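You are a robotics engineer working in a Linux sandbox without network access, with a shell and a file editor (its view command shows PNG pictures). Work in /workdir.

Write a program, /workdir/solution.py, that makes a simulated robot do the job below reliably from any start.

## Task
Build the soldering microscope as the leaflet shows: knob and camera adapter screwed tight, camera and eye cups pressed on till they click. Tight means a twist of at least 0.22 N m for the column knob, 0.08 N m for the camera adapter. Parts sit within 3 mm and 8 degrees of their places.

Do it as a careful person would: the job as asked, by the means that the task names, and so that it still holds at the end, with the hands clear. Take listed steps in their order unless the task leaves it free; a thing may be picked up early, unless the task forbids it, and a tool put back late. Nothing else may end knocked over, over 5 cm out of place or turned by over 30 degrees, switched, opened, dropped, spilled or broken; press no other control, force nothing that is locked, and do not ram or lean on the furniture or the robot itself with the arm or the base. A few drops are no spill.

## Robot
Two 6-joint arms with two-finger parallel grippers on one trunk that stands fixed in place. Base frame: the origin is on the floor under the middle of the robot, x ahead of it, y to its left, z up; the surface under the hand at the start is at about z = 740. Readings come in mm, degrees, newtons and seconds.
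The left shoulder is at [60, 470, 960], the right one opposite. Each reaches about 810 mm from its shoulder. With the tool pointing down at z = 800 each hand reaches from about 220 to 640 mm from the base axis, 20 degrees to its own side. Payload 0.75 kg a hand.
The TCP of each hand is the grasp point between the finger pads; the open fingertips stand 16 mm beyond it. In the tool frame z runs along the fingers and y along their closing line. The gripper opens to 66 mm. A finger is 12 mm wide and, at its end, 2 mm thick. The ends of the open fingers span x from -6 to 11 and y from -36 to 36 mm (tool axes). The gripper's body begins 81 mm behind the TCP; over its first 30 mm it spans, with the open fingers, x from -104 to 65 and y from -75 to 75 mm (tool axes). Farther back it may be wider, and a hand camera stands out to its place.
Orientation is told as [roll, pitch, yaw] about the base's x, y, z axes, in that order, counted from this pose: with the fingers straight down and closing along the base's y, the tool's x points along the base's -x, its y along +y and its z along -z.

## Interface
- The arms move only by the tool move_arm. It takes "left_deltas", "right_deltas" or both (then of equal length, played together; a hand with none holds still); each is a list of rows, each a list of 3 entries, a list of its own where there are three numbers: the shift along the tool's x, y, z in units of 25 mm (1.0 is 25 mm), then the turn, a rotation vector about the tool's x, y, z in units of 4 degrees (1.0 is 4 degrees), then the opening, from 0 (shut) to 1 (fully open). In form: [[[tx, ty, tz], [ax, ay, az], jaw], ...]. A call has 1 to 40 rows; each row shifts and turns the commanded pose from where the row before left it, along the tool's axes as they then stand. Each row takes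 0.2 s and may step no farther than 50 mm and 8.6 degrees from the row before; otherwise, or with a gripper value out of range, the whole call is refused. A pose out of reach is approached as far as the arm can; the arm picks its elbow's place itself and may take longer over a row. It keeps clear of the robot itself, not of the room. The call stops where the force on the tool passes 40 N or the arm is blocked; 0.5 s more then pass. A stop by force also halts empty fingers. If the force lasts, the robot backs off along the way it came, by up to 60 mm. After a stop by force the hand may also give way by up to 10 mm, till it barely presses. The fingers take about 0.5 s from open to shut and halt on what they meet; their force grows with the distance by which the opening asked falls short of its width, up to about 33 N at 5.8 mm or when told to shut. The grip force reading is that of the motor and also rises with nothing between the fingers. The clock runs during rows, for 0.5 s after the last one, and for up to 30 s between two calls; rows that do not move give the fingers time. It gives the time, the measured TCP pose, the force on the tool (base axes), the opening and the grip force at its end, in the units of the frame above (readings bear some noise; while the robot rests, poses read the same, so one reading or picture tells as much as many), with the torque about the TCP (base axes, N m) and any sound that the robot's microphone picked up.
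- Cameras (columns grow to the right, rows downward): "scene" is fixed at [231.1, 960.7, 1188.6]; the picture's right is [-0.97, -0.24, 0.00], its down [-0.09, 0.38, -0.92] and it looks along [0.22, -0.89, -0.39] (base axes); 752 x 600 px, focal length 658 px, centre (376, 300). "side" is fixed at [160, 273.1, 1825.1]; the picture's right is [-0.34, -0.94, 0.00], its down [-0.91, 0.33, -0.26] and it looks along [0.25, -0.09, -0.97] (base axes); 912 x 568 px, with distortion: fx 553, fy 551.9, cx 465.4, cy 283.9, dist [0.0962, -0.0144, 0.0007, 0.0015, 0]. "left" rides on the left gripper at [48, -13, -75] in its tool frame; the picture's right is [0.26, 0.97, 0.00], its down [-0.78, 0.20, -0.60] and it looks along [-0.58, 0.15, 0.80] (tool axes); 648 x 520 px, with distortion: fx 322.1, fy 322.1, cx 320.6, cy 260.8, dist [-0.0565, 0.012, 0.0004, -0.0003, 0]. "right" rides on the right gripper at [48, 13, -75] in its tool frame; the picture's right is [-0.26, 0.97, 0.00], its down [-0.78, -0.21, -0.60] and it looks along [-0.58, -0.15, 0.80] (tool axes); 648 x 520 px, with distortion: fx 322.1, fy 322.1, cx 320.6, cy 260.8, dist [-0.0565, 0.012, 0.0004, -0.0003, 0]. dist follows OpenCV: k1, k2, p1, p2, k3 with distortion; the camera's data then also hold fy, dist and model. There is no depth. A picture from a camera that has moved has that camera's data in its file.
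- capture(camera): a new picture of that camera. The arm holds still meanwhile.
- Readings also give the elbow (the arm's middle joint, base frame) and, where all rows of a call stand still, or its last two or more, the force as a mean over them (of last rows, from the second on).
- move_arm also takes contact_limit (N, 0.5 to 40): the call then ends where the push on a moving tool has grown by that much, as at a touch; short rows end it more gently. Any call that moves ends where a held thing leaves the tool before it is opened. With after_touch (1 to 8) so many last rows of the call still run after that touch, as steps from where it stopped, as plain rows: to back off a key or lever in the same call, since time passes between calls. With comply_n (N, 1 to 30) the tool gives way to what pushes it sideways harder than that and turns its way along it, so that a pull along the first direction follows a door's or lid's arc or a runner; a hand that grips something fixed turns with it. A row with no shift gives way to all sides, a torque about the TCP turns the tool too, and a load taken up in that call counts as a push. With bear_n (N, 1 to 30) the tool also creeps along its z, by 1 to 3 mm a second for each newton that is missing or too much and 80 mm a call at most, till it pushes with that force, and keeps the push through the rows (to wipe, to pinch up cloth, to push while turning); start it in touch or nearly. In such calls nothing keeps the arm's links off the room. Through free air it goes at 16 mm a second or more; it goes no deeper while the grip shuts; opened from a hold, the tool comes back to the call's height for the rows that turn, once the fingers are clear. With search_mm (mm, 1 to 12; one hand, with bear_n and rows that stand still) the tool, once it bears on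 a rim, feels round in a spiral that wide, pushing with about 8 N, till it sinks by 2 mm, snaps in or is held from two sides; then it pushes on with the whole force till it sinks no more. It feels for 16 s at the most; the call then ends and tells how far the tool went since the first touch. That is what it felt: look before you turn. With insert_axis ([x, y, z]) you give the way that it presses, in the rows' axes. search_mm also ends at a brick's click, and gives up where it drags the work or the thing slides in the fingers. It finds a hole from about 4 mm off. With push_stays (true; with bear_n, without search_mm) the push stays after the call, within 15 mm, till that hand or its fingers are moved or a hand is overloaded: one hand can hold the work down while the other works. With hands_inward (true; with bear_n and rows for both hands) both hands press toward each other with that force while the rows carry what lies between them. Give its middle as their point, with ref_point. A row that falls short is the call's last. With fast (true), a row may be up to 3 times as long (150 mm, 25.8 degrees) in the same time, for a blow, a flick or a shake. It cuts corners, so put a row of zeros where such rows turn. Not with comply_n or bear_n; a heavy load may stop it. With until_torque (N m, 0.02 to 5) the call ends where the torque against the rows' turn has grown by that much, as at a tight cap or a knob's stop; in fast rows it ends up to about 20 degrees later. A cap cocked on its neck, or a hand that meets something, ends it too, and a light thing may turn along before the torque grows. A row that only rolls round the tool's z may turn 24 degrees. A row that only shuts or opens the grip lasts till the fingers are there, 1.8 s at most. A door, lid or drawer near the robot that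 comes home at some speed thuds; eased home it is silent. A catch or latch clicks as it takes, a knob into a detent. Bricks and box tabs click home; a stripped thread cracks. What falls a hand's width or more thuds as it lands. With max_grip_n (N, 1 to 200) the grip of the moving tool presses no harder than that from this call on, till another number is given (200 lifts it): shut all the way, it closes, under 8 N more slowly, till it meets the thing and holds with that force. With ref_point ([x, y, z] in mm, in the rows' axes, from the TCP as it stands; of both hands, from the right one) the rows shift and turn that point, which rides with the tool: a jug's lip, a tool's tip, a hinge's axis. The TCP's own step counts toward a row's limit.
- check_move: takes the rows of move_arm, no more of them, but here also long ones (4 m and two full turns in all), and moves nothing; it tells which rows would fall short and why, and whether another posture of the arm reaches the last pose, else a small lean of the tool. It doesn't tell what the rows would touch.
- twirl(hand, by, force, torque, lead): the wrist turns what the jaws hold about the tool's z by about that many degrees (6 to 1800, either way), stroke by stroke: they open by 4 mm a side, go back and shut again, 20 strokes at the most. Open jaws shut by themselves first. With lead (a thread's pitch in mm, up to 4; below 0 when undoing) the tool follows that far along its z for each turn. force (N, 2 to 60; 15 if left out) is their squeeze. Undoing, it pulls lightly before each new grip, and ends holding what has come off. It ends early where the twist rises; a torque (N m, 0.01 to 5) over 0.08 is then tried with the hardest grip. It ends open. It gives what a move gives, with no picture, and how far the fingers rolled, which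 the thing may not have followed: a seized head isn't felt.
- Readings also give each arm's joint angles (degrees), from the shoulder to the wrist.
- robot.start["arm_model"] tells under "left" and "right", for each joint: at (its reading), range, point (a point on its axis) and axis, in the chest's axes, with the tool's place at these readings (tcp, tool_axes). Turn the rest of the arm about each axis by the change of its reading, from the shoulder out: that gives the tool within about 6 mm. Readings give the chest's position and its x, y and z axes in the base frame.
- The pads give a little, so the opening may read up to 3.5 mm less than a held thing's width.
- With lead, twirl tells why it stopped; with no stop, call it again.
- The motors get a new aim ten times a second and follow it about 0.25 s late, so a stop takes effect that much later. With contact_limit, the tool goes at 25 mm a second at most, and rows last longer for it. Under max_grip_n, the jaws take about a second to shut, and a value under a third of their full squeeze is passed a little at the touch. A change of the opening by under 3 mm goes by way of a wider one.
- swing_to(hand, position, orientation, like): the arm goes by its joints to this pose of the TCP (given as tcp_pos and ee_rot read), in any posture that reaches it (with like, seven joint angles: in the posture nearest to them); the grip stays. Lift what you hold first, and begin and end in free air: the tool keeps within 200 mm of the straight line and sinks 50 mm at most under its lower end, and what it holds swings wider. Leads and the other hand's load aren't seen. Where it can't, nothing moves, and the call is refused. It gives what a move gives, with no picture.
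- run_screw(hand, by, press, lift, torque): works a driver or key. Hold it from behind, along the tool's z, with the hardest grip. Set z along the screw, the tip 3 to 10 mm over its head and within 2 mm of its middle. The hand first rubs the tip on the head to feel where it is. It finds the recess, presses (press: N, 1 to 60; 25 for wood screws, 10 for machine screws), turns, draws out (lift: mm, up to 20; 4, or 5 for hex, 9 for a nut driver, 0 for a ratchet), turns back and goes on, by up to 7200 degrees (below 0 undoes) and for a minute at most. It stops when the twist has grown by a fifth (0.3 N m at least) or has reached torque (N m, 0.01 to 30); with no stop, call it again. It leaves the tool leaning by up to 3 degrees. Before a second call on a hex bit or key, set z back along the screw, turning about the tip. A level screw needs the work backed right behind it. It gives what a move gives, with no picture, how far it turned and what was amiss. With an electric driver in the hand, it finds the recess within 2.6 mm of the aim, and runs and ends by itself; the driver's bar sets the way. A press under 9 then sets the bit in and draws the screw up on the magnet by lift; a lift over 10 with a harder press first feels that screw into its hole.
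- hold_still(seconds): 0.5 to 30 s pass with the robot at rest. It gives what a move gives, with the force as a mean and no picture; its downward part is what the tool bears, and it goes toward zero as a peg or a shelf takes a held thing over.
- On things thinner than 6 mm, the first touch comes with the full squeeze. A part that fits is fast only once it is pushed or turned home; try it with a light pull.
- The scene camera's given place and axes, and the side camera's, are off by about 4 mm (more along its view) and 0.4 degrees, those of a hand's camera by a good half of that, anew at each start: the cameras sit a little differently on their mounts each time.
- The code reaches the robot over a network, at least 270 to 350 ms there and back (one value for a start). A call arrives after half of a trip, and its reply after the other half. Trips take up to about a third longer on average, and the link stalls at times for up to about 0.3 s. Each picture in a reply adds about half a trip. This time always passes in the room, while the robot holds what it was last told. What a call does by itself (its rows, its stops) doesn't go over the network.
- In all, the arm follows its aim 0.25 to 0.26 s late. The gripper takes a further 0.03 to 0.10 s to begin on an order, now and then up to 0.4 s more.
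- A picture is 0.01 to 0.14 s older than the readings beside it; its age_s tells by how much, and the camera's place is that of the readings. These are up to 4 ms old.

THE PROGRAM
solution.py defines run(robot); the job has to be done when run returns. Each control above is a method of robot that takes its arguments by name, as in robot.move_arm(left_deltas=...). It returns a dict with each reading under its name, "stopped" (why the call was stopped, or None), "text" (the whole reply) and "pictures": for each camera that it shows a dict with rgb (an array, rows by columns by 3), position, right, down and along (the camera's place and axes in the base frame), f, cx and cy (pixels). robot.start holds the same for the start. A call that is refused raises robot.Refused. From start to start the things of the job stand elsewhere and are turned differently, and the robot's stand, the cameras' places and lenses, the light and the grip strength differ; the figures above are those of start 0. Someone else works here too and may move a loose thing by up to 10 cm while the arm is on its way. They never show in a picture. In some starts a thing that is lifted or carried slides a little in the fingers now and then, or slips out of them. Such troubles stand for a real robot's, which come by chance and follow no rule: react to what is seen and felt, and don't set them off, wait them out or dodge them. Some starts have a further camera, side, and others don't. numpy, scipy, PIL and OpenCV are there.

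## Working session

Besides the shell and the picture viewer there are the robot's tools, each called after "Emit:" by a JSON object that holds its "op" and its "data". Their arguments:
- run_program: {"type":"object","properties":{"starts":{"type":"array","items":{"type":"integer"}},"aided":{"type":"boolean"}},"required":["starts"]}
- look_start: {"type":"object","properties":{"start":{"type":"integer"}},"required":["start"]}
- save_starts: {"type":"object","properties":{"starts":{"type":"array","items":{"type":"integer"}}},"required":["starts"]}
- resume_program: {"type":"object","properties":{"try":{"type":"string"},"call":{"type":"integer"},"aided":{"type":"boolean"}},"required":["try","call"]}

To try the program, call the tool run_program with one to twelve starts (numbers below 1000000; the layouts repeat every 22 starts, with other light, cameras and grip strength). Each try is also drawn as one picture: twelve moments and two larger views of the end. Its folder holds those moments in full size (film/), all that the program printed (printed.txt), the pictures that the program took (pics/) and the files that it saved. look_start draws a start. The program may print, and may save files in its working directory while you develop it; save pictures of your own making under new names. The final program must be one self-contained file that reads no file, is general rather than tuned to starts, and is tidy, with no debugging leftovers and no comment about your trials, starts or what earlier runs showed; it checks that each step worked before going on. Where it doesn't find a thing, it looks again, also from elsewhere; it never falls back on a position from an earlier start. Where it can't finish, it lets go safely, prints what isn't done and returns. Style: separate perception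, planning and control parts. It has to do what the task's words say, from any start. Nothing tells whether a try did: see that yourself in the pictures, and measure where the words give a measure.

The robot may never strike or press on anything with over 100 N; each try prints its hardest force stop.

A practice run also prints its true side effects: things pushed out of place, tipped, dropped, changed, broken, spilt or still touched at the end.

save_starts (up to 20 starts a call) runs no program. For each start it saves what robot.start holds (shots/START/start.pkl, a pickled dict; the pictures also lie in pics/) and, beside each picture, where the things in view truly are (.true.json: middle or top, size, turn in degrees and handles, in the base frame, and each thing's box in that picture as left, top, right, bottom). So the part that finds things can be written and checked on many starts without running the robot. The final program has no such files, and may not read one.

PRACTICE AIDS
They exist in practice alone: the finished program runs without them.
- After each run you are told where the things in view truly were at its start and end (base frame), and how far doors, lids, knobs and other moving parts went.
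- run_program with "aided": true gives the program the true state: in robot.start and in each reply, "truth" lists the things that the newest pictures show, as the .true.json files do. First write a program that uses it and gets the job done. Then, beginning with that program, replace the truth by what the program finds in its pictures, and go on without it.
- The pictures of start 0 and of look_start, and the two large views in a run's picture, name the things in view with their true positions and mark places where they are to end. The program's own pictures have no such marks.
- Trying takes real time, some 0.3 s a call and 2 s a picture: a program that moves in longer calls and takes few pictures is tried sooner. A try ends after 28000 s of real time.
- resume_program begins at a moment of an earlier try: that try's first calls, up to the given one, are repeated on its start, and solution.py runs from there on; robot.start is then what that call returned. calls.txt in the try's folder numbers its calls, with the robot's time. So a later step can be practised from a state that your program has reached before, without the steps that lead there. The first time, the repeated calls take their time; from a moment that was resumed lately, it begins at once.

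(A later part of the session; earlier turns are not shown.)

```bash
cd /workdir; cat src/head.py src/a_geometry.py src/b_models.py
```

```text
"""Builds the soldering microscope of the leaflet with two arms."""

import functools
import itertools
import math

import cv2
import numpy as np
from scipy.ndimage import map_coordinates
from scipy.spatial import ConvexHull
# ======================================================================================
# Geometry: poses, solids and the arm's kinematics
# ======================================================================================

UP = np.array([0.0, 0.0, 1.0])


def rot_x(deg):
    c, s = math.cos(math.radians(deg)), math.sin(math.radians(deg))
    return np.array([[1, 0, 0], [0, c, -s], [0, s, c]])


def rot_y(deg):
    c, s = math.cos(math.radians(deg)), math.sin(math.radians(deg))
    return np.array([[c, 0, s], [0, 1, 0], [-s, 0, c]])


def rot_z(deg):
    c, s = math.cos(math.radians(deg)), math.sin(math.radians(deg))
    return np.array([[c, -s, 0], [s, c, 0], [0, 0, 1]])


def rot_vec(vector):
    """Rotation matrix of a rotation vector in degrees."""
    return cv2.Rodrigues(np.radians(np.asarray(vector, float)))[0]


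def vec_of(rotation):
    """Rotation vector in degrees of a rotation matrix."""
    return np.degrees(cv2.Rodrigues(np.ascontiguousarray(rotation, float))[0].ravel())


def unit(v):
    v = np.asarray(v, float)
    return v / np.maximum(np.linalg.norm(v, axis=-1, keepdims=True), 1e-12)


def norm(v):
    return float(np.linalg.norm(v))


def angle_between(a, b):
    return math.degrees(math.acos(np.clip(unit(a) @ unit(b), -1, 1)))


def wrap(deg, period=360.0):
    return (deg + period / 2) % period - period / 2


def swing(a, b):
    """Smallest rotation that takes direction a to direction b."""
    axis = np.cross(a, b)
    if norm(axis) < 1e-9:
        axis = np.cross(a, [0.6, 0.8, 0.013])
    return rot_vec(unit(axis) * angle_between(a, b))


def pose(position=(0, 0, 0), rotation=None):
    T = np.eye(4)
    T[:3, 3] = position
    if rotation is not None:
        T[:3, :3] = rotation
    return T


def inverse(T):
    return pose(-T[:3, :3].T @ T[:3, 3], T[:3, :3].T)


def apply(T, points):
    return np.asarray(points, float) @ T[:3, :3].T + T[:3, 3]


def shifted(T, offset):
    return pose(T[:3, 3] + offset, T[:3, :3])


def nudged(T, twist):
    """T shifted by twist[:3] (mm) and turned about its origin by twist[3:] (degrees), base axes."""
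    return pose(T[:3, 3] + twist[:3], rot_vec(twist[3:6]) @ T[:3, :3])


def twist_between(A, B):
    """The twist that nudges pose A to pose B."""
    return np.r_[B[:3, 3] - A[:3, 3], vec_of(B[:3, :3] @ A[:3, :3].T)]


def turned_about(T, point, rotation):
    return pose(point + rotation @ (T[:3, 3] - point), rotation @ T[:3, :3])


def yaw_of(T):
    return math.degrees(math.atan2(T[1, 0] - T[0, 1], T[0, 0] + T[1, 1]))


def tube(r, z0, z1, colour, bore=0.0, at=(0, 0, 0), turn=None, top=None):
    """A cylinder or tube along z of a frame placed by `at` and `turn`."""
    frame = pose(at, turn) @ pose((0, 0, (z0 + z1) / 2))
    return [(False, frame, (r, bore, (z1 - z0) / 2), colour, top or colour)]


def box(x, y, z, colour, at=(0, 0, 0), turn=None, top=None):
    """A box that spans the ranges x, y and z of a frame placed by `at` and `turn`."""
    spans = np.array([x, y, z], float)
    frame = pose(at, turn) @ pose(spans.mean(1))
    return [(True, frame, np.abs(spans[:, 1] - spans[:, 0]) / 2, colour, top or colour)]


def slab(x, y, z, r, colour, top=None):
    """A box whose upright edges are rounded."""
    pieces = box((x[0] + r, x[1] - r), y, z, colour, top=top)
    pieces += box(x, (y[0] + r, y[1] - r), z, colour, top=top)
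    for cx in (x[0] + r, x[1] - r):
        for cy in (y[0] + r, y[1] - r):
            pieces += tube(r, z[0], z[1], colour, at=(cx, cy, 0), top=top)
    return pieces


class Solid:
    """A union of boxes and tubes, with the colours of their sides and tops."""

    def __init__(self, is_box, frames, sizes, sides, tops):
        self.is_box, self.frames, self.sizes = is_box, frames, sizes
        self.sides, self.tops = sides, tops
        self.half = np.where(is_box[:, None], sizes, sizes[:, [0, 0, 2]])
        self.reach = np.where(is_box, np.linalg.norm(sizes, axis=1), np.hypot(sizes[:, 0], sizes[:, 2]))

    @staticmethod
    def of(pieces):
        columns = list(zip(*pieces))
        return Solid(np.array(columns[0], bool), *(np.array(c, float) for c in columns[1:]))

    @staticmethod
    def union(solids):
        return Solid(*(np.concatenate(c) for c in zip(*(s.columns() for s in solids))))

    def columns(self):
        return self.is_box, self.frames, self.sizes, self.sides, self.tops

    def __len__(self):
        return len(self.is_box)

    def placed(self, T):
        return Solid(self.is_box, T @ self.frames, self.sizes, self.sides, self.tops)

    def subset(self, keep):
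        return Solid(*(c[keep] for c in self.columns()))

    def local(self, points):
        """Points in the frame of each piece: (pieces, points, 3)."""
        return (points[None] - self.frames[:, None, :3, 3]) @ self.frames[:, :3, :3]

    def piece_distances(self, points):
        """Signed distance of each point from each piece: (pieces, points)."""
        p = np.abs(self.local(points))
        gap = p - self.sizes[:, None]
        round_ = ~self.is_box
        radius = np.hypot(p[round_, :, 0], p[round_, :, 1])
        bore = self.sizes[round_, 1:2]
        gap[round_, :, 0] = radius - self.sizes[round_, 0:1]
        gap[round_, :, 1] = np.where(bore > 0, bore - radius, -1e3)
        outside = np.maximum(gap, 0)
        return np.sqrt(np.einsum("mnk,mnk->mn", outside, outside)) + np.minimum(gap.max(2), 0)

    def distance(self, points, limit=60.0):
        """Signed distance of each point from the solid, cut off at limit."""
        low, high = points.min(0), points.max(0)
        extent = np.einsum("mij,mj->mi", np.abs(self.frames[:, :3, :3]), self.half) + limit
        centres = self.frames[:, :3, 3]
        near = ((centres + extent > low) & (centres - extent < high)).all(1)
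        if not near.any():
            return np.full(len(points), limit)
        return np.minimum(self.subset(near).piece_distances(points).min(0), limit)

    def cast(self, origin, rays):
        """First hit of unit rays: depth (inf for none), piece and outward normal."""
        count = len(rays)
        depth, piece, normal = np.full(count, np.inf), np.full(count, -1), np.zeros((count, 3))
        towards = self.frames[:, :3, 3] - origin
        ahead = towards @ rays.T
        miss = (towards ** 2).sum(1)[:, None] - ahead ** 2
        m, n = np.nonzero((miss < self.reach[:, None] ** 2) & (ahead > -self.reach[:, None]))
        if not len(m):
            return depth, piece, normal
        axes = self.frames[m, :3, :3]
        o = np.einsum("mi,mij->mj", -towards, self.frames[:, :3, :3])[m]
        d = np.einsum("ni,nij->nj", rays[n], axes)
        d[np.abs(d) < 1e-9] = 1e-9
        size, is_box = self.sizes[m], self.is_box[m]
        margin = size / np.abs(d)
        enter, leave = -o / d - margin, -o / d + margin
        a = d[:, 0] ** 2 + d[:, 1] ** 2
        middle = -(o[:, 0] * d[:, 0] + o[:, 1] * d[:, 1]) / a
        closest = o[:, 0] ** 2 + o[:, 1] ** 2 - a * middle ** 2
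        outer = np.sqrt(np.maximum(size[:, 0] ** 2 - closest, 0) / a)
        inner = np.sqrt(np.maximum(size[:, 1] ** 2 - closest, 0) / a)
        enter[~is_box, :2] = (middle - outer)[~is_box, None]
        leave[~is_box, :2] = (middle + outer)[~is_box, None]
        face, t = enter.argmax(1), enter.max(1)
        in_bore = ~is_box & (np.abs(t - middle) < inner)
        t = np.where(in_bore, middle + inner, t)
        hit = np.nonzero((t < leave.min(1)) & (t > 1.0))[0]
        hit = hit[np.argsort(-t[hit])]
        chosen = np.full(count, -1)
        chosen[n[hit]] = hit
        seen = chosen >= 0
        k = chosen[seen]
        local = -np.sign(d[k]) * np.eye(3)[face[k]]
        curved = ~is_box[k] & ((face[k] < 2) | in_bore[k])
        radial = unit((o[k] + d[k] * t[k, None]) * [1, 1, 0]) * np.where(in_bore[k], -1, 1)[:, None]
        local[curved] = radial[curved]
        depth[seen], piece[seen] = t[k], m[k]
        normal[seen] = np.einsum("nij,nj->ni", axes[k], local)
        return depth, piece, normal

    def outline(self, eye, spacings):
        """Points on the edges and, seen from eye, on the contours: piece, scaled place, tangent."""
        pieces, places, tangents = [], [], []

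        def add(index, place, tangent):
            pieces.append(np.full(len(place), index))
            places.append(place)
            tangents.append(np.broadcast_to(tangent, place.shape))

        def along(half, spacing):
            count = int(np.clip(2 * half / spacing, 1, 60))
            return (np.arange(count) + 0.5) / count * 2 - 1

        eyes = self.local(np.asarray(eye)[None])[:, 0]
        for index, (is_box, size, spacing) in enumerate(zip(self.is_box, self.sizes, spacings)):
            if is_box:
                for axis in range(3):
                    if size[axis] < spacing / 2:
                        continue
                    run = along(size[axis], spacing)
                    place = np.empty((4, len(run), 3))
                    place[:, :, axis] = run
                    place[:, :, (axis + 1) % 3] = [[1], [1], [-1], [-1]]
                    place[:, :, (axis + 2) % 3] = [[1], [-1], [1], [-1]]
                    add(index, place.reshape(-1, 3), np.eye(3)[axis])
                continue
            for share in (1.0, size[1] / size[0])[:1 + int(size[1] > 0)]:
                count = int(np.clip(2 * math.pi * size[0] * share / spacing, 10, 72))
                turn = np.arange(count) * (2 * math.pi / count)
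                c, s = np.cos(turn), np.sin(turn)
                for end in (1.0, -1.0) if size[2] > 0.3 else (1.0,):
                    add(index, np.stack([c * share, s * share, 0 * c + end], 1), np.stack([-s, c, 0 * c], 1))
            distance = math.hypot(*eyes[index, :2])
            if distance > size[0] and size[2] > spacing / 3:
                run = along(size[2], spacing)
                for sign in (1, -1):
                    turn = math.atan2(eyes[index, 1], eyes[index, 0]) + sign * math.acos(size[0] / distance)
                    add(index, np.stack([0 * run + math.cos(turn), 0 * run + math.sin(turn), run], 1), UP)
        return np.concatenate(pieces), np.concatenate(places), np.concatenate(tangents)

    def points_at(self, piece, place):
        frames = self.frames[piece]
        return np.einsum("nij,nj->ni", frames[:, :3, :3], place * self.half[piece]) + frames[:, :3, 3]

    def skin(self, spacing):
        """Points spread over the edges and flanks of the solid."""
        points = [self.points_at(*self.outline(eye, [spacing] * len(self))[:2])
                  for eye in ([900, 0, 0], [0, 900, 0], [640, 640, 0], [640, -640, 0])]
        points = np.concatenate(points)
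        points = points[self.distance(points) > -0.3]
        return points[np.unique(np.round(points / (0.7 * spacing)), axis=0, return_index=True)[1]]


HANDS = ("left", "right")
SIDE = {"left": 1.0, "right": -1.0}
OTHER = {"left": "right", "right": "left"}
TOOL_DOWN = np.diag([-1.0, 1.0, -1.0])
UPPER_ARM, FOREARM, WRIST_TO_TCP = np.array([60.0, 0.0, 300.0]), 300.0, 199.7
JOINT_LOW = np.array([-175.0, -104.0, 2.0, -175.0, -105.0, -175.0])
JOINT_HIGH = np.array([175.0, 70.0, 178.0, 175.0, 126.0, 175.0])


def shoulder(hand):
    return np.array([60.0, 470.0 * SIDE[hand], 960.0])


def chain(hand, q):
    """Tool pose, a point on each joint's axis and each axis, at the joint angles q."""
    s = -SIDE[hand]
    base = rot_z(s * q[0])
    upper = base @ rot_y(q[1])
    fore = upper @ rot_y(q[2])
    rolled = fore @ rot_z(s * q[3])
    tool = rolled @ rot_y(q[4]) @ rot_z(s * q[5])
    root = shoulder(hand)
    elbow = root + upper @ UPPER_ARM
    wrist = elbow + fore[:, 2] * FOREARM
    points = np.array([root, root, elbow, wrist, wrist, wrist])
    axes = np.array([s * UP, base[:, 1], base[:, 1], s * fore[:, 2], rolled[:, 1], s * tool[:, 2]])
    return pose(wrist + tool[:, 2] * WRIST_TO_TCP, tool), points, axes


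def forward(hand, q):
    return chain(hand, q)[0]


def joints_for(hand, T):
    """Joint angles, elbow up and wrist bent forward, for one tool pose or many; NaN beyond the arm's length."""
    s, upper = -SIDE[hand], math.hypot(UPPER_ARM[0], UPPER_ARM[2])
    x, y, z = np.moveaxis(T[..., :3, 3] - T[..., :3, 2] * WRIST_TO_TCP - shoulder(hand), -1, 0)
    r = np.hypot(x, y)
    d = np.hypot(r, z)
    d = np.where((d > 120) & (d < upper + FOREARM), d, np.nan)
    azimuth, lean = np.arctan2(y, x), np.arctan2(r, z)
    lift = lean - np.arccos((upper ** 2 + d * d - FOREARM ** 2) / (2 * upper * d)) - math.atan2(UPPER_ARM[0], UPPER_ARM[2])
    pitch = lean + np.arccos((FOREARM ** 2 + d * d - upper ** 2) / (2 * FOREARM * d))
    ca, sa, cp, sp = (f(angle)[..., None] for angle in (azimuth, pitch) for f in (np.cos, np.sin))
    outward, across = ca * T[..., 0, :3] + sa * T[..., 1, :3], ca * T[..., 1, :3] - sa * T[..., 0, :3]
    under, along = cp * outward - sp * T[..., 2, :3], sp * outward + cp * T[..., 2, :3]
    return np.degrees(np.stack([s * azimuth, lift, pitch - lift, s * np.arctan2(across[..., 2], under[..., 2]),
                                np.arccos(np.clip(along[..., 2], -1, 1)), s * np.arctan2(along[..., 1], -along[..., 0])], -1))
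# ======================================================================================
# Models: the kit, the robot's hand and the known world (mm; a part's z is its axis)
# ======================================================================================

MIRROR = (math.nan,) * 3
BLACK, WHITE, GREEN, WOOD = (62, 62, 68), (228, 228, 228), (79, 150, 127), (175, 169, 156)
BLUE, YELLOW, RED, BRASS = (50, 125, 215), (205, 160, 40), (200, 75, 65), (170, 140, 50)
BROWN, GLASS, NAVY = (100, 75, 50), (45, 47, 55), (55, 70, 130)
TABLE_Z, MAT_X, MAT_Y, MAT_TOP = 740.0, (-163.0, 157.0), 400.0, 9.0
BENCH_X, BENCH_Y, BASE_X, BASE_Y = (-208.0, 590.0), 595.0, (-87.5, 131.3), 84.3
BASE_TOP, COLUMN_X, WASHER_PROPS = 27.2, 98.0, 7.0


def disc(r, z, colour, x=0.0):
    return tube(r, z, z + 0.05, colour, at=(x, 0, 0))


class Kind:
    """A kind of thing: its shape, the turn after which it looks alike, and whether it fits upside down too."""

    def __init__(self, name, pieces, period=0.0, reversible=False):
        self.name, self.solid, self.period, self.reversible = name, Solid.of(pieces), period, reversible
        self.skin = self.solid.skin(5.0)
        self.middle = (self.skin.min(0) + self.skin.max(0)) / 2
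        self.radius = float(np.linalg.norm(self.skin - self.middle, axis=1).max())
        a, b, c = self.solid.sizes.T
        volumes = np.where(self.solid.is_box, 4 * a * b, math.pi * (a * a - b * b)) * c
        self.centre = volumes @ self.solid.frames[:, :3, 3] / volumes.sum()

    @property
    def is_round(self):
        return self.period == 0

    def rests(self):
        """The rotations in which the thing rests on a level surface, the upright one first."""
        points, downs = self.solid.skin(2.0) - self.centre, [-UP]
        hull = ConvexHull(points)
        points, facets = points[hull.vertices], hull.equations
        ring = np.array([rot_z(turn) @ rot_y(9) @ UP for turn in range(0, 360, 30)])
        for facet in facets[np.argsort(-facets[:, 3])]:
            down = facet[:3]
            if (points @ swing(UP, down) @ ring.T).max(0).min() > -facet[3] + (-0.1 if self.is_round else 0.2):
                if self.is_round:
                    down = np.array([math.hypot(*down[:2]), 0, down[2]])
                down = -np.abs(down) if self.reversible else down
                if min(angle_between(down, other) for other in downs) > 35:
                    downs.append(down)
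        return [np.eye(3)] + [swing(down, -UP) for down in downs[1:]]


def stand_pieces():
    outline, column = (BASE_X, (-BASE_Y, BASE_Y)), (COLUMN_X, 0, 0)
    pieces = slab(*outline, (MAT_TOP, 23), 17.6, BLACK) + slab(*outline, (23, BASE_TOP), 17.6, WHITE)
    pieces += box((-28.5, 28.5), (-50.5, 50.5), (BASE_TOP - 0.1, BASE_TOP + 0.02), BLACK)
    for side in (1, -1):
        pieces += tube(4, BASE_TOP, BASE_TOP + 14, MIRROR, at=(0, 69 * side, 0))
        pieces += tube(2.5, BASE_TOP, BASE_TOP + 8, MIRROR, at=(42, 34 * side, 0))
    pieces += tube(24, BASE_TOP, 33.7, BLACK, at=column) + tube(17, 33.7, 119.4, MIRROR, at=column)
    return pieces + tube(12, 119.4, 212, MIRROR, at=column) + tube(4, 212, 220, MIRROR, at=column)


def focus_arm_pieces():
    pieces = tube(36.9, 0.9, 17.6, WHITE, 25.3) + tube(20.9, 0, 44, WHITE, 12.7, at=(COLUMN_X, 0, 0))
    pieces += box((44.2, 81.4), (-18.7, 18.7), (3, 39), WHITE) + box((28, 50), (-15.9, 15.9), (2, 17.2), WHITE)
    for roll in (90, -90):
        pieces += tube(16.8, 27, 43.8, BLACK, at=(63.2, 0, 21.6), turn=rot_x(roll))
    return pieces


def head_pieces():
    pieces = slab((-31.8, 26.2), (-52, 52), (8.9, 31.9), 10.3, WHITE) + tube(18, 0, 8.9, MIRROR)
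    pieces += tube(11.5, 31.9, 36.6, MIRROR, at=(9.2, 0, 0))
    for side in (1, -1):
        pieces += tube(14.8, -8, 29.3, BLACK, 11.7, at=(-19.5, 33 * side, 31.9), turn=rot_y(-30))
    return pieces


MAT = Kind("mat", slab(MAT_X, (-MAT_Y, MAT_Y), (0, MAT_TOP), 8, BROWN, GREEN), period=360)
STAND = Kind("stand", stand_pieces(), period=360)
LEAFLET = Kind("leaflet", box((0, 4), (-212, 212), (0, 305), WHITE, turn=rot_y(30))
               + box((0, 180), (-212, 212), (-4, -1), WHITE), period=360)
PLATE = Kind("stage plate", box((-28, 28), (-50, 50), (0, 9), BLUE), period=180, reversible=True)
CLIP = Kind("stage clip", tube(7, 0, 10, MIRROR, 3) + tube(8, 10, 17, MIRROR) + box((-46, -4), (-4.4, 4.4), (5.5, 6.8), MIRROR), period=360)
LAMP = Kind("spot lamp", tube(12.8, 0, 15.5, BLACK, 4.6) + tube(8.8, 15.5, 46, YELLOW)
            + tube(10, -14, 14, YELLOW, at=(3.4, 0, 50.2), turn=rot_y(118)), period=360)
RING_LIGHT = Kind("ring light", tube(42, 1, 15.7, BLACK, 23.9) + tube(19.8, 0, 24, BLACK, 12.7, at=(COLUMN_X, 0, 0))
                  + box((36, 83), (-13.7, 13.7), (1, 11.7), BLACK) + disc(4.5, 11.7, RED, 61), period=360)
LENS = Kind("guard lens", tube(22.3, 0, 10.3, BLACK) + tube(27.8, 10.3, 19, RED) + disc(20.8, 19, GLASS)
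            + disc(9.4, 19.05, NAVY))
SLEEVE = Kind("spacer sleeve", tube(17.8, 0, 22, BRASS, 13), reversible=True)
FOCUS_ARM = Kind("focus arm", focus_arm_pieces(), period=360)
WASHER = Kind("column washer", tube(18.7, 0, 4, BLACK, 13.1), reversible=True)
KNOB = Kind("column knob", tube(17.7, 0, 11, BLACK) + tube(19.8, 11, 24, BLACK))
ZOOM = Kind("zoom body", tube(24.3, 0, 32.2, BLACK) + tube(28.9, 32.2, 69.6, WHITE) + tube(19.7, 69.6, 78, MIRROR)
            + disc(14.9, 78, GLASS))
HEAD = Kind("prism head", head_pieces(), period=360)
ADAPTER = Kind("camera adapter", tube(15.8, 0, 8, MIRROR, 12.2) + tube(15.8, 8, 31.9, MIRROR) + disc(12.2, 7.9, GLASS)
               + tube(11.5, 31.9, 38, BLACK) + disc(3.5, 38, NAVY))
CAMERA = Kind("camera", tube(16.5, 0, 7.7, BLACK, 12.2) + disc(12.2, 7.6, BLACK) + tube(21.8, 7.7, 32.8, BLUE))
EYEPIECE = Kind("eyepiece", tube(11.3, 0, 22.5, MIRROR) + tube(15, 22.5, 43.8, BLACK) + tube(15.05, 31, 33, YELLOW, 14)
                + tube(11.7, 43.8, 49, BLACK) + disc(4.4, 49, NAVY))
CUP = Kind("eye cup", tube(17, 0, 13, BLACK, 12.2), reversible=True)
KIT = (PLATE, CLIP, CLIP, LAMP, LAMP, RING_LIGHT, LENS, SLEEVE, FOCUS_ARM, WASHER, KNOB, ZOOM, HEAD, ADAPTER,
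       CAMERA, EYEPIECE, EYEPIECE, CUP, CUP)
TABLE = Solid.of(box((190, 1300), (-1200, 1200), (TABLE_Z - 40, TABLE_Z), WOOD))
TRUNK = Solid.of(box((-300, 195), (-610, 610), (760, 836), BLACK) + tube(60, 836, 990, BLACK, at=(60, 470, 0))
                 + tube(60, 836, 990, BLACK, at=(60, -470, 0)))


def corners(x, y, z):
    return np.array(list(itertools.product(x, y, z)), float)


def hull_points(vertices, spacing):
    """Points spread over the convex hull of some vertices, the vertices included."""
    points = []
    for a, b, c in vertices[ConvexHull(vertices).simplices]:
        count = math.ceil(2 * max(norm(a - b), norm(b - c), norm(c - a)) / spacing)
        points += [a + (b - a) * i / count + (c - a) * j / count for i in range(count + 1) for j in range(count + 1 - i)]
    points = np.array(points)
    return np.r_[vertices, points[np.unique(np.round(points / spacing), axis=0, return_index=True)[1]]]


FULL_OPENING = 66.0
TIP_FRONT, TIP_BACK = np.array([8.38, 0.55, 17.5]), np.array([-1.59, 0.13, 16.46])
BACK_EDGE, FRONT_EDGE = np.array([-23.06, 5.91, -45.0]), np.array([16.91, 19.07, -25.0])
FINGER_HULLS = (
    np.array([TIP_FRONT, TIP_BACK, (8.4, 2, 15.5), (-1.6, 2, 15), (-25, 6, -50), (-25, 25, -50), (19, 5, -34),
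              (19, 23, -34), (-22, 7, -58), (-22, 25, -58), (19, 7, -58), (19, 25, -58)]),
    np.array([(x, y, z) for y in (6, 26.5) for x, z in ((18, -34), (28, -43), (31, -49), (30, -56), (24, -62), (0, -58))]),
    corners((-17, 24), (7, 33), (-98, -59)))
BODY_HULLS = (corners((-30, 31), (-75, 75), (-104, -96)), corners((-28, 28), (-31, 31), (-145, -104)),
              corners((-106, -28), (-23, 23), (-142, -97)), corners((30, 66), (-24, 24), (-96, -72)))
FINGER_SKIN = np.concatenate([hull_points(h, s) for h, s in zip(FINGER_HULLS, (5.0, 10.0, 14.0))])
BODY_SKIN = np.concatenate([hull_points(h, 16.0) for h in BODY_HULLS])
FINGER_PLANES = [np.unique(ConvexHull(h).equations.round(5), axis=0) for h in FINGER_HULLS]
LINK_RADIUS = 38.0


def both_fingers(points, opening):
    """Points of the finger on the +y side, given from its pad, for both fingers in the tool frame."""
    points = points + [0, opening / 2, 0]
    return np.r_[points, points * [1, -1, 1]]


def finger_blockers(tool, opening):
    """The fingers as convex bodies, each a set of planes in the base frame."""
    bodies = []
    for planes, side in itertools.product(FINGER_PLANES, (1, -1)):
        normals = (planes[:, :3] * [1, side, 1]) @ tool[:3, :3].T
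        bodies.append(np.c_[normals, planes[:, 3] - planes[:, 1] * opening / 2 - normals @ tool[:3, 3]])
    return bodies


def link_points(hand, q):
    """Points along the axes of the upper arm, the forearm and the wrist."""
    T, joints, _ = chain(hand, q)
    root, elbow, wrist = joints[1:4]
    spans = ((root, elbow, np.linspace(0.6, 1, 4)), (elbow, wrist, np.linspace(0.1, 1, 10)), (wrist, T[:3, 3], [0.15, 0.3]))
    return np.concatenate([a + np.outer(shares, b - a) for a, b, shares in spans])


def nominal_mount(hand):
    """Pose of a hand's camera in the tool frame, by design."""
    s = SIDE[hand]
    u, _, vt = np.linalg.svd(np.array([[0.256 * s, 0.9667, 0], [-0.7757, 0.2053 * s, -0.5968],
                                       [-0.5769, 0.153 * s, 0.8024]]).T)
    return pose((47.7, -12.7 * s, -74.77 - 0.29 * s), u @ vt)


def spread(shift, turn):
    """Covariance of a twist from the standard deviations of its shifts and turns."""
    return np.diag(np.r_[np.broadcast_to(shift, 3), np.broadcast_to(turn, 3)] ** 2.0 + 1e-8)


def moved_cov(cov, frame, point):
    """The covariance of a twist in a frame, as that of a twist about a point in base axes."""
    change = np.kron(np.eye(2), frame[:3, :3])
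    change[:3, 3:] = np.radians(np.cross(frame[:3, :3].T, point - frame[:3, 3])).T
    return change @ cov @ change.T


def ground_height(x, y):
    """Height of the bench, the mat or the stand's base at places in the mat's frame."""
    on_mat = (x > MAT_X[0]) & (x < MAT_X[1]) & (np.abs(y) < MAT_Y)
    return np.where((x > BASE_X[0]) & (x < BASE_X[1]) & (np.abs(y) < BASE_Y), BASE_TOP, MAT_TOP * on_mat)


class Thing:
    """A thing in the room; cov is that of a twist about its middle, None if its pose is certain."""

    def __init__(self, kind, where=None, cov=None):
        self.kind, self.pose, self.cov = kind, where, cov
        self.seated = False

    @property
    def solid(self):
        return self.kind.solid.placed(self.pose)

    @property
    def middle(self):
        return apply(self.pose, self.kind.middle)

    def nudge(self, twist):
        self.pose = shifted(turned_about(self.pose, self.middle, rot_vec(twist[3:])), twist[:3])


class World:
    """What is known about the table and the things on it."""

    def __init__(self):
        self.mat, self.stand, self.leaflet = Thing(MAT), Thing(STAND), Thing(LEAFLET)
        self.parts = [Thing(kind) for kind in KIT]
        self.clutter = []

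    def things(self):
        return [t for t in [self.mat, self.stand, self.leaflet] + self.parts if t.pose is not None]

    def solids(self, without=()):
        return [TABLE, TRUNK] + [t.solid for t in self.things() if t not in without]

    def obstacles(self, without=()):
        return Solid.union(self.solids(without) + self.clutter)
```

```bash
cd /workdir; cat src/c_vision.py
```

```text
# ======================================================================================
# Perception: pictures, edges and pose fitting
# ======================================================================================


def sample(image, uv):
    """Bilinear values of an image at pixel places of any shape."""
    flat = np.asarray(uv, np.float32).reshape(-1, 2)
    padded = np.concatenate([flat, np.zeros((-len(flat) % 256, 2), np.float32)]).reshape(-1, 256, 2)
    values = cv2.remap(image, padded, None, cv2.INTER_LINEAR, borderMode=cv2.BORDER_REPLICATE)
    return values.reshape(-1, *image.shape[2:])[:len(flat)].reshape(uv.shape[:-1] + image.shape[2:]).astype(np.float32)


class View:
    """A picture with its lens, its camera's pose and the convex bodies that block its sight."""

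    def __init__(self, picture):
        self.image = np.ascontiguousarray(picture["rgb"], np.uint8)
        self.focal = np.array([picture["f"], picture.get("fy") or picture["f"]], float)
        self.centre = np.array([picture["cx"], picture["cy"]], float)
        self.dist = np.array(picture["dist"] if picture.get("dist") is not None else np.zeros(5), float)
        u, _, vt = np.linalg.svd(np.array([picture["right"], picture["down"], picture["along"]], float).T)
        self.pose = pose(picture["position"], u @ vt)
        self.size = np.array(self.image.shape[1::-1])
        self.cov = spread(4.0, 0.4)
        self.blockers = []
        self.gain = np.ones(3)

    @property
    def eye(self):
        return self.pose[:3, 3]

    def nudge(self, twist):
        self.pose = nudged(self.pose, twist)

    def project(self, points):
        p = (np.asarray(points, float) - self.eye) @ self.pose[:3, :3]
        flat = np.clip(p[..., :2] / np.maximum(p[..., 2:], 1.0), -2, 2)
        x, y = flat[..., 0], flat[..., 1]
        k1, k2, p1, p2 = self.dist[:4]
        r2 = x * x + y * y
        grow = 1 + k1 * np.minimum(r2, 2.5) + k2 * np.minimum(r2, 2.5) ** 2
        uv = np.stack([x * grow + 2 * p1 * x * y + p2 * (r2 + 2 * x * x),
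                       y * grow + p1 * (r2 + 2 * y * y) + 2 * p2 * x * y], -1) * self.focal + self.centre
        return np.where(p[..., 2:] > 10, uv, -1e4)

    def rays(self, uv):
        lens = np.array([[self.focal[0], 0, self.centre[0]], [0, self.focal[1], self.centre[1]], [0, 0, 1]])
        flat = cv2.undistortPoints(np.asarray(uv, float).reshape(-1, 1, 2), lens, self.dist).reshape(-1, 2)
        return unit(np.c_[flat, np.ones(len(flat))]) @ self.pose[:3, :3].T

    def on_level(self, uv, z):
        rays = self.rays(uv)
        return self.eye + rays * ((z - self.eye[2]) / np.minimum(rays[:, 2:], -1e-3))

    def inside(self, uv, margin=4):
        return ((uv > margin) & (uv < self.size - 1 - margin)).all(-1)

    def pixel_size(self, point):
        """Millimetres that a pixel spans at a point."""
        return max(float((point - self.eye) @ self.pose[:3, 2]), 20.0) / self.focal[0]

    def blocked_depth(self, rays):
        """Depth at which each ray enters one of the blocking bodies, given as planes in the camera's frame."""
        depth, rays = np.full(len(rays), np.inf), (rays @ self.pose[:3, :3]).T.astype(np.float32)
        for planes in self.blockers:
            slope = planes[:, :3].astype(np.float32) @ rays + np.float32(1e-9)
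            t = -planes[:, 3:].astype(np.float32) / slope
            enter, leave = (t * (slope < 0)).max(0), np.where(slope > 0, t, np.float32(1e9)).min(0)
            depth = np.where((enter < leave) & (enter > 0), np.minimum(depth, enter), depth)
        return depth

    def shade(self, scene, rays):
        """Expected depth, piece, normal and colour along rays; mirrors and the unknown are NaN."""
        depth, piece, normal = scene.cast(self.eye, rays)
        on_top = np.einsum("ni,ni->n", normal, scene.frames[piece, :3, 2]) > 0.9
        colour = np.where(on_top[:, None], scene.tops[piece], scene.sides[piece])
        colour = colour * (0.64 + 0.36 * np.clip(normal[:, 2:], -0.5, 1)) * self.gain
        colour[piece < 0] = np.nan
        return depth, piece, normal, colour


class Edges:
    """Points on the visible edges of a solid in a view, with the contrast expected across them."""

    def __init__(self, view, solid, others, step=4.0, limit=260):
        sizes = np.linalg.norm(solid.frames[:, :3, 3] - view.eye, axis=1) / view.focal[0]
        piece, place, tangent = solid.outline(view.eye, np.maximum(step * sizes, 1.0))
        points = solid.points_at(piece, place)
        uv = view.project(points)
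        keep = np.nonzero(view.inside(uv))[0]
        piece, place, points, uv = piece[keep], place[keep], points[keep], uv[keep]
        contour = ~solid.is_box[piece] & (tangent[keep, 2] == 1)
        tangent = np.einsum("nij,nj->ni", solid.frames[piece, :3, :3], tangent[keep])
        sight = points - view.eye
        depth = np.linalg.norm(sight, axis=1)
        across = np.cross(unit(sight), tangent)
        clear = np.linalg.norm(across, axis=1) > 0.2
        across = unit(across)
        pixel = (depth / view.focal[0])[:, None]
        scene = Solid.union([solid] + list(others))
        rays = unit(np.concatenate([sight + across * pixel * k for k in (-0.1, 0.1, -1.6, 1.6)]))
        hit, which, normal, colour = (a.reshape(4, len(points), *a.shape[1:]) for a in view.shade(scene, rays))
        own = (which[:2] >= 0) & (which[:2] < len(solid)) & (hit[:2] < depth + 4 * np.sqrt(pixel[:, 0]))
        jump = np.abs(np.minimum(hit[0], 1e5) - np.minimum(hit[1], 1e5)) > 1.5
        crease = np.einsum("ni,ni->n", normal[0], normal[1]) < 0.8
        painted = np.nan_to_num(np.abs(colour[0] - colour[1]).sum(1)) > 30
        painted |= np.isnan(colour[0, :, 0]) != np.isnan(colour[1, :, 0])
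        in_sight = (hit[:2] > depth - 1.2) | (contour & (which[:2] == piece))
        clear &= own.any(0) & in_sight.all(0) & (jump | crease | painted)
        clear &= hit[2:].min(0) > depth - 25
        for k in (-3.0, 3.0):
            clear &= view.blocked_depth(unit(sight + across * pixel * k)) > depth + 1.0
        contrast = colour[3] - colour[2]
        clear &= ~(np.linalg.norm(contrast, axis=1) < 7)
        keep = np.nonzero(clear)[0]
        keep = keep[np.unique(np.round(uv[keep] / 1.5), axis=0, return_index=True)[1]]
        keep = np.sort(keep)[np.linspace(0, len(keep) - 1, min(limit, len(keep))).astype(int)]
        self.piece, self.place = piece[keep], place[keep]
        self.set_points(view, points[keep], tangent[keep], across[keep], np.nan_to_num(contrast[keep]))

    def set_points(self, view, points, tangent, across, contrast):
        self.points, self.uv, self.contrast = points, view.project(points), contrast
        self.sure = np.linalg.norm(contrast, axis=1) > 55
        self.normal = unit(view.project(points + 0.2 * tangent) - self.uv)[:, ::-1] * [1, -1]
        self.normal *= np.sign((self.normal * (view.project(points + 0.2 * across) - self.uv)).sum(1))[:, None]

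    def __len__(self):
        return len(self.points)

    def response(self, gradient):
        """How well gradients (points, places, colour) answer to the expected contrast."""
        length = np.linalg.norm(gradient, axis=2)
        along = np.einsum("npc,nc->np", gradient, unit(self.contrast))
        return np.where(self.sure[:, None], np.maximum(1.5 * along - 0.5 * length, 0), 0.8 * length)

    def match(self, view, reach):
        """Offset (pixels) along each normal of the best edge in reach, its weight, and its brighter side."""
        steps = np.arange(-math.ceil(reach) - 2, math.ceil(reach) + 2.1, 0.5)
        line = self.uv[:, None] + self.normal[:, None] * steps[:, None]
        run = (self.normal[:, ::-1] * [1, -1])[:, None]
        profile = sum(sample(view.image, line + k * run) for k in (-1, 0, 1)) / 3
        gradient = profile[:, 3:] - profile[:, :-3]
        steps = (steps[3:] + steps[:-3]) / 2
        response = self.response(gradient)
        middle = response[:, 1:-1]
        peak = (middle >= response[:, :-2]) & (middle > response[:, 2:])
        strength = middle / (middle + 14.0)
        score = peak * strength ** 2 * np.exp(-0.5 * (steps[1:-1] / reach) ** 2)
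        rows, best = np.arange(len(self)), score.argmax(1)
        before, top, after = (response[rows, best + k] for k in range(3))
        offset = steps[best + 1] + 0.25 * (before - after) / np.minimum(before - 2 * top + after, -1e-6)
        weight = np.where((score[rows, best] > 0) & (top > 5), strength[rows, best], 0.0)
        return offset, weight, np.sign(gradient[rows, best + 1].sum(1))

    def best_shift(self, view, reach, rolls=(0.0,)):
        """Shift of the picture (pixels) and roll about the edges' middle that match best."""
        step = max(1.0, reach / 14)
        image = cv2.GaussianBlur(view.image, (0, 0), 0.6 * step)
        axis = np.arange(-reach, reach + 0.1, step)
        shifts = np.stack(np.meshgrid(axis, axis), -1).reshape(-1, 2)
        middle, best = self.uv.mean(0), (-1.0, shifts[0], 0.0)
        for roll in rolls:
            turn = rot_z(roll)[:2, :2]
            places = ((self.uv - middle) @ turn.T + middle)[:, None] + shifts
            across = (self.normal @ turn.T * step)[:, None]
            response = self.response(sample(image, places + across) - sample(image, places - across))
            score = (response / (response + 35.0) * view.inside(places, 1)).mean(0)
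            score *= 1 - 0.12 * (shifts ** 2).sum(1) / reach ** 2
            best = max(best, (score.max(), shifts[score.argmax()], roll), key=lambda entry: entry[0])
        return best[1], best[2]

    def gradient(self, view):
        """Change of each point's place across its edge (pixels) with its place in space."""
        moved = view.project(self.points[:, None] + 0.05 * np.eye(3))
        return np.einsum("nkc,nc->nk", moved - self.uv[:, None], self.normal) / 0.05


def twist_rows(gradient, points, origin):
    """Change of the edges' places with a twist about origin."""
    return np.c_[gradient, np.radians(np.cross(points - origin, gradient))]


class JoinedEdges(Edges):
    """An even choice of points from several sets of edges."""

    def __init__(self, sets, limit=220):
        total = sum(len(edges) for edges in sets)
        keep = np.linspace(0, total - 1, min(limit, total)).astype(int)
        for name in ("points", "uv", "normal", "contrast", "sure"):
            setattr(self, name, np.concatenate([getattr(edges, name) for edges in sets])[keep])


class FingerEdges(Edges):
    """The straight contours of the hand's own fingers, for a view whose pose is in the tool frame."""

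    def __init__(self, view, opening):
        lines = ((TIP_FRONT, TIP_BACK, np.linspace(0.2, 0.8, 8)), (TIP_BACK, BACK_EDGE, np.linspace(0.04, 1, 30)),
                 (TIP_FRONT, FRONT_EDGE, np.linspace(0.05, 0.9, 24)))
        points = both_fingers(np.concatenate([a + np.outer(run, b - a) for a, b, run in lines]), opening)
        tangent = both_fingers(np.concatenate([np.tile(unit(b - a), (len(run), 1)) for a, b, run in lines]), 0)
        inside = both_fingers(np.tile([4.0, 2.0, 5.0], (len(points) // 2, 1)), opening)
        self.set_points(view, points, tangent, unit(points - inside), np.full(points.shape, 100.0))


def robust_step(rows, offsets, weights, scales, information, pull):
    """Least squares that discounts far offsets, with a prior given as information and its pull."""
    step = np.zeros(len(pull))
    for share in (1.0, 0.7, 0.5):
        weighted = rows * (weights / (1 + ((offsets - rows @ step) / (share * scales)) ** 2) ** 2)[:, None]
        total = information + rows.T @ weighted
        step = np.linalg.solve(total, pull + weighted.T @ offsets)
    return step, total


def fit_mount(hand, sights):
    """Pose of a hand's camera in the tool frame, from (view, opening) pairs that show its fingers."""
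    mount, information = nominal_mount(hand), np.linalg.inv(spread(2.5, 0.25))
    for reach in (0, 12, 8, 5, 3, 2, 2):
        blocks = []
        for view, opening in sights:
            kept, view.pose = view.pose, mount
            edges = FingerEdges(view, opening)
            if reach:
                offset, weight, _ = edges.match(view, reach)
            else:
                offset, weight = edges.normal @ edges.best_shift(view, 26)[0], 0.01
            rows = -twist_rows(edges.gradient(view), edges.points, view.eye)
            blocks.append((rows, offset, weight * view.inside(edges.uv)))
            view.pose = kept
        pull = information @ twist_between(mount, nominal_mount(hand))
        rows, offsets, weights = (np.concatenate(column) for column in zip(*blocks))
        mount = nudged(mount, robust_step(rows, offsets, weights, reach or 60, information, pull)[0])
    return mount


class Fit:
    """Adjusts cameras and uncertain things till the things' edges lie on those of the pictures.

    A carried thing rides with the camera. `support` is the share of a thing's edge points that were found,
    `seen` their number.
    """

    def __init__(self, views, things, world, carried=None):
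        self.views, self.things, self.world, self.carried = views, things, world, carried
        self.movers = [m for m in list(views) + list(things) if m.cov is not None]
        count = 6 * len(self.movers)
        self.prior, self.moved = np.eye(count + len(views)) / 0.2 ** 2, np.zeros(count + len(views))
        for mover in self.movers:
            self.prior[self.slot(mover), self.slot(mover)] = np.linalg.inv(mover.cov)
        self.cov = np.linalg.inv(self.prior)
        self.support, self.seen = dict.fromkeys(things, 0.0), dict.fromkeys(things, 0)

    def slot(self, mover):
        index = 6 * self.movers.index(mover)
        return slice(index, index + 6)

    def cov_of(self, mover):
        return self.cov[self.slot(mover), self.slot(mover)]

    def sightings(self):
        """For each thing in each view: its edges and their change with the unknowns."""
        found = []
        for thing in self.things:
            solid, others = thing.solid, self.world.solids(without=[thing])
            for view in self.views:
                if view.inside(view.project(apply(thing.pose, thing.kind.skin[::5]))).any():
                    edges = Edges(view, solid, others)
                    if len(edges) > 8:
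                        gradient, rows = edges.gradient(view), np.zeros((len(edges), len(self.moved)))
                        if thing is not self.carried and view.cov is not None:
                            rows[:, self.slot(view)] = -twist_rows(gradient, edges.points, view.eye)
                        if thing.cov is not None:
                            rows[:, self.slot(thing)] = twist_rows(gradient, edges.points, thing.middle)
                        found.append((view, thing, edges, rows))
        return found

    def doubt(self, rows):
        """How far (pixels) edges may lie from where they are expected."""
        return 3.5 * math.sqrt(np.einsum("ni,ij,nj->n", rows, self.cov, rows).mean())

    def solve(self, blocks):
        rows, offsets, weights, scales = (np.concatenate([np.broadcast_to(b[k], b[0].shape[:1 + (k == 0)]) for b in blocks])
                                          for k in range(4))
        step, information = robust_step(rows, offsets, weights, scales, self.prior, -self.prior @ self.moved)
        self.cov = np.linalg.inv(information)
        self.moved[:6 * len(self.movers)] += step[:6 * len(self.movers)]
        for mover in reversed(self.movers):
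            before = mover.pose
            mover.nudge(step[self.slot(mover)])
            if self.carried is not None and mover in self.views:
                self.carried.pose = mover.pose @ inverse(before) @ self.carried.pose
        return step

    def shift_roughly(self, groups):
        """Moves each group of sightings of one view as a whole to where it matches best."""
        blocks = []
        for group in groups:
            view, rows = group[0][0], np.concatenate([entry[3] for entry in group])
            reach = min(self.doubt(rows), 60.0)
            if reach > 4:
                rolls = np.arange(-6, 6.1, 2) if reach > 25 and group[0][1].cov is None else (0.0,)
                chosen = JoinedEdges([entry[2] for entry in group])
                shift, roll = chosen.best_shift(view, reach, rolls)
                edges = JoinedEdges([entry[2] for entry in group], len(rows))
                motion = (edges.uv - chosen.uv.mean(0)) @ (rot_z(roll)[:2, :2].T - np.eye(2)) + shift
                blocks.append((rows, (edges.normal * motion).sum(1), 4 / len(rows) / max(1.5, reach / 12) ** 2, 1e3))
        if blocks:
            self.solve(blocks)
        return bool(blocks)

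    def run(self, rough=True):
        found = self.sightings()
        if rough:
            groups = [[s for s in found if s[0] is view and s[1].cov is None] for view in self.views]
            if self.shift_roughly([group for group in groups if group]):
                found = self.sightings()
            if self.shift_roughly([[s] for s in found if s[1].cov is not None]):
                found = self.sightings()
        reaches = {(view, thing): min(self.doubt(rows) + 1, 12.0) for view, thing, _, rows in found}
        for round_ in range(7):
            if not found:
                break
            blocks = []
            for view, thing, edges, rows in found:
                reach = max(reaches.get((view, thing), 2.0) * 0.65 ** round_, 2.0)
                offset, weight, brighter = edges.match(view, reach)
                rows[:, 6 * len(self.movers) + self.views.index(view)] = -brighter
                noise = math.hypot(0.5, 0.12 / view.pixel_size(thing.middle))
                blocks.append((rows, offset, weight * min(1.0, 70 / len(edges)) / noise ** 2, reach))
            step = self.solve(blocks)
            change = max(np.abs(block[0] @ step).mean() for block in blocks)
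            if round_ == 6 or (round_ > 0 and change < 0.35 and max(block[3] for block in blocks) < 3):
                self.judge(found, blocks, step)
                break
            found = self.sightings()
        return self

    def judge(self, found, blocks, step):
        for (view, thing, _, _), (rows, offset, weight, _) in zip(found, blocks):
            close = np.abs(offset - rows @ step) < max(1.0, 0.45 / view.pixel_size(thing.middle))
            self.support[thing] += (close & (weight > 0)).sum()
            self.seen[thing] += len(offset)
        for thing in self.things:
            self.support[thing] /= max(self.seen[thing], 1)


class Calibration:
    """Running estimate of how an arm's true tool pose differs from the one that its motors read.

    The unknowns: shift and tilt of the arm's foot, an offset for each joint, the sag of four joints under
    the arm's weight, an offset of the tool, and a rest that holds only near the latest picture.
    """

    DEVIATIONS = np.r_[12, 12, 5, 0.15, 0.15, 1.2, 1.2, 1.2, 2.5, 2.5, 2.5, 1, 1, 0.7, 0.7, [0.3] * 3, [0.15] * 3,
                       [0.5] * 3, [0.12] * 3]
    SHIFT, TILT, OFFSET, SAG, TOOL, REST = (slice(a, b) for a, b in ((0, 3), (3, 5), (5, 11), (11, 15), (15, 21), (21, 27)))

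    def __init__(self, hand):
        self.hand, self.mount = hand, nominal_mount(hand)
        self.value, self.cov = np.zeros(len(self.DEVIATIONS)), np.diag(self.DEVIATIONS ** 2)
        self.latest = pose()

    def loads(self, q):
        """Gravity's torque on the joints that sag, each as a share of its greatest."""
        T, points, axes = chain(self.hand, q)
        hand = apply(T, (-10, 0, -115))
        fore = (points[2] + points[3]) / 2
        levers = np.array([(hand + fore + points[2]) / 3, (hand + fore) / 2, hand, hand]) - points[1:5]
        return (axes[1:5, 1] * levers[:, 0] - axes[1:5, 0] * levers[:, 1]) / [480, 270, 85, 85]

    def nearness(self, T):
        gap = twist_between(self.latest, T)
        return math.exp(-(norm(gap[:3]) / 200) ** 2 - (norm(gap[3:]) / 30) ** 2)

    def foot(self):
        root = shoulder(self.hand)
        return shifted(turned_about(pose(), root, rot_vec(np.r_[self.value[self.TILT], 0])), self.value[self.SHIFT])

    def true_joints(self, q):
        q = q + self.value[self.OFFSET]
        q[1:5] += self.value[self.SAG] * self.loads(q)
        return q

    def tool(self, q):
        """True tool pose at the joint readings q."""
        T = self.foot() @ forward(self.hand, self.true_joints(q)) @ nudged(pose(), self.value[self.TOOL])
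        return nudged(T, self.value[self.REST] * self.nearness(T))

    def joints(self, T):
        """Joint readings at which the tool truly has the pose T; None if it is out of reach."""
        T = nudged(T, -self.value[self.REST] * self.nearness(T))
        q = joints_for(self.hand, inverse(self.foot()) @ T @ inverse(nudged(pose(), self.value[self.TOOL])))
        if np.isnan(q).any():
            return None
        q[1:5] -= self.value[self.SAG] * self.loads(q)
        return q - self.value[self.OFFSET]

    def rough_joints(self, poses):
        """The same for many poses, to a degree or so; NaN where they are out of reach."""
        return joints_for(self.hand, inverse(self.foot()) @ poses) - self.value[self.OFFSET]

    def place(self, view, q):
        """Gives a picture taken at q its camera's expected pose, and returns how that depends on the unknowns."""
        share, rest = self.nearness(self.tool(q)), self.REST
        self.latest = self.tool(q)
        self.value[rest] *= share
        self.cov[rest] *= share
        self.cov[:, rest] *= share
        self.cov[rest, rest] += np.diag(self.DEVIATIONS[rest] ** 2) * (1.01 - share ** 2)
        T = self.tool(q)
        view.pose = T @ self.mount
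        _, points, axes = chain(self.hand, self.true_joints(q))

        def shifts(directions):
            return np.c_[directions, 0 * directions]

        def turns(directions, through):
            return np.c_[np.radians(np.cross(directions, view.eye - through)), directions]

        joints, own, base = turns(axes, points), T[:3, :3].T, np.eye(3)
        change = np.r_[shifts(base), turns(base[:2], points[0]), joints, joints[1:5] * self.loads(q)[:, None],
                       shifts(own), turns(own, T[:3, 3]), shifts(base), turns(base, T[:3, 3])].T
        view.cov = change @ self.cov @ change.T
        return change

    def learn(self, change, twist, prior, posterior):
        """Takes in that a fit moved the camera by a twist and narrowed its covariance."""
        gain = self.cov @ change.T @ np.linalg.inv(prior)
        self.value += gain @ twist
        self.cov -= gain @ (prior - posterior) @ gain.T
```

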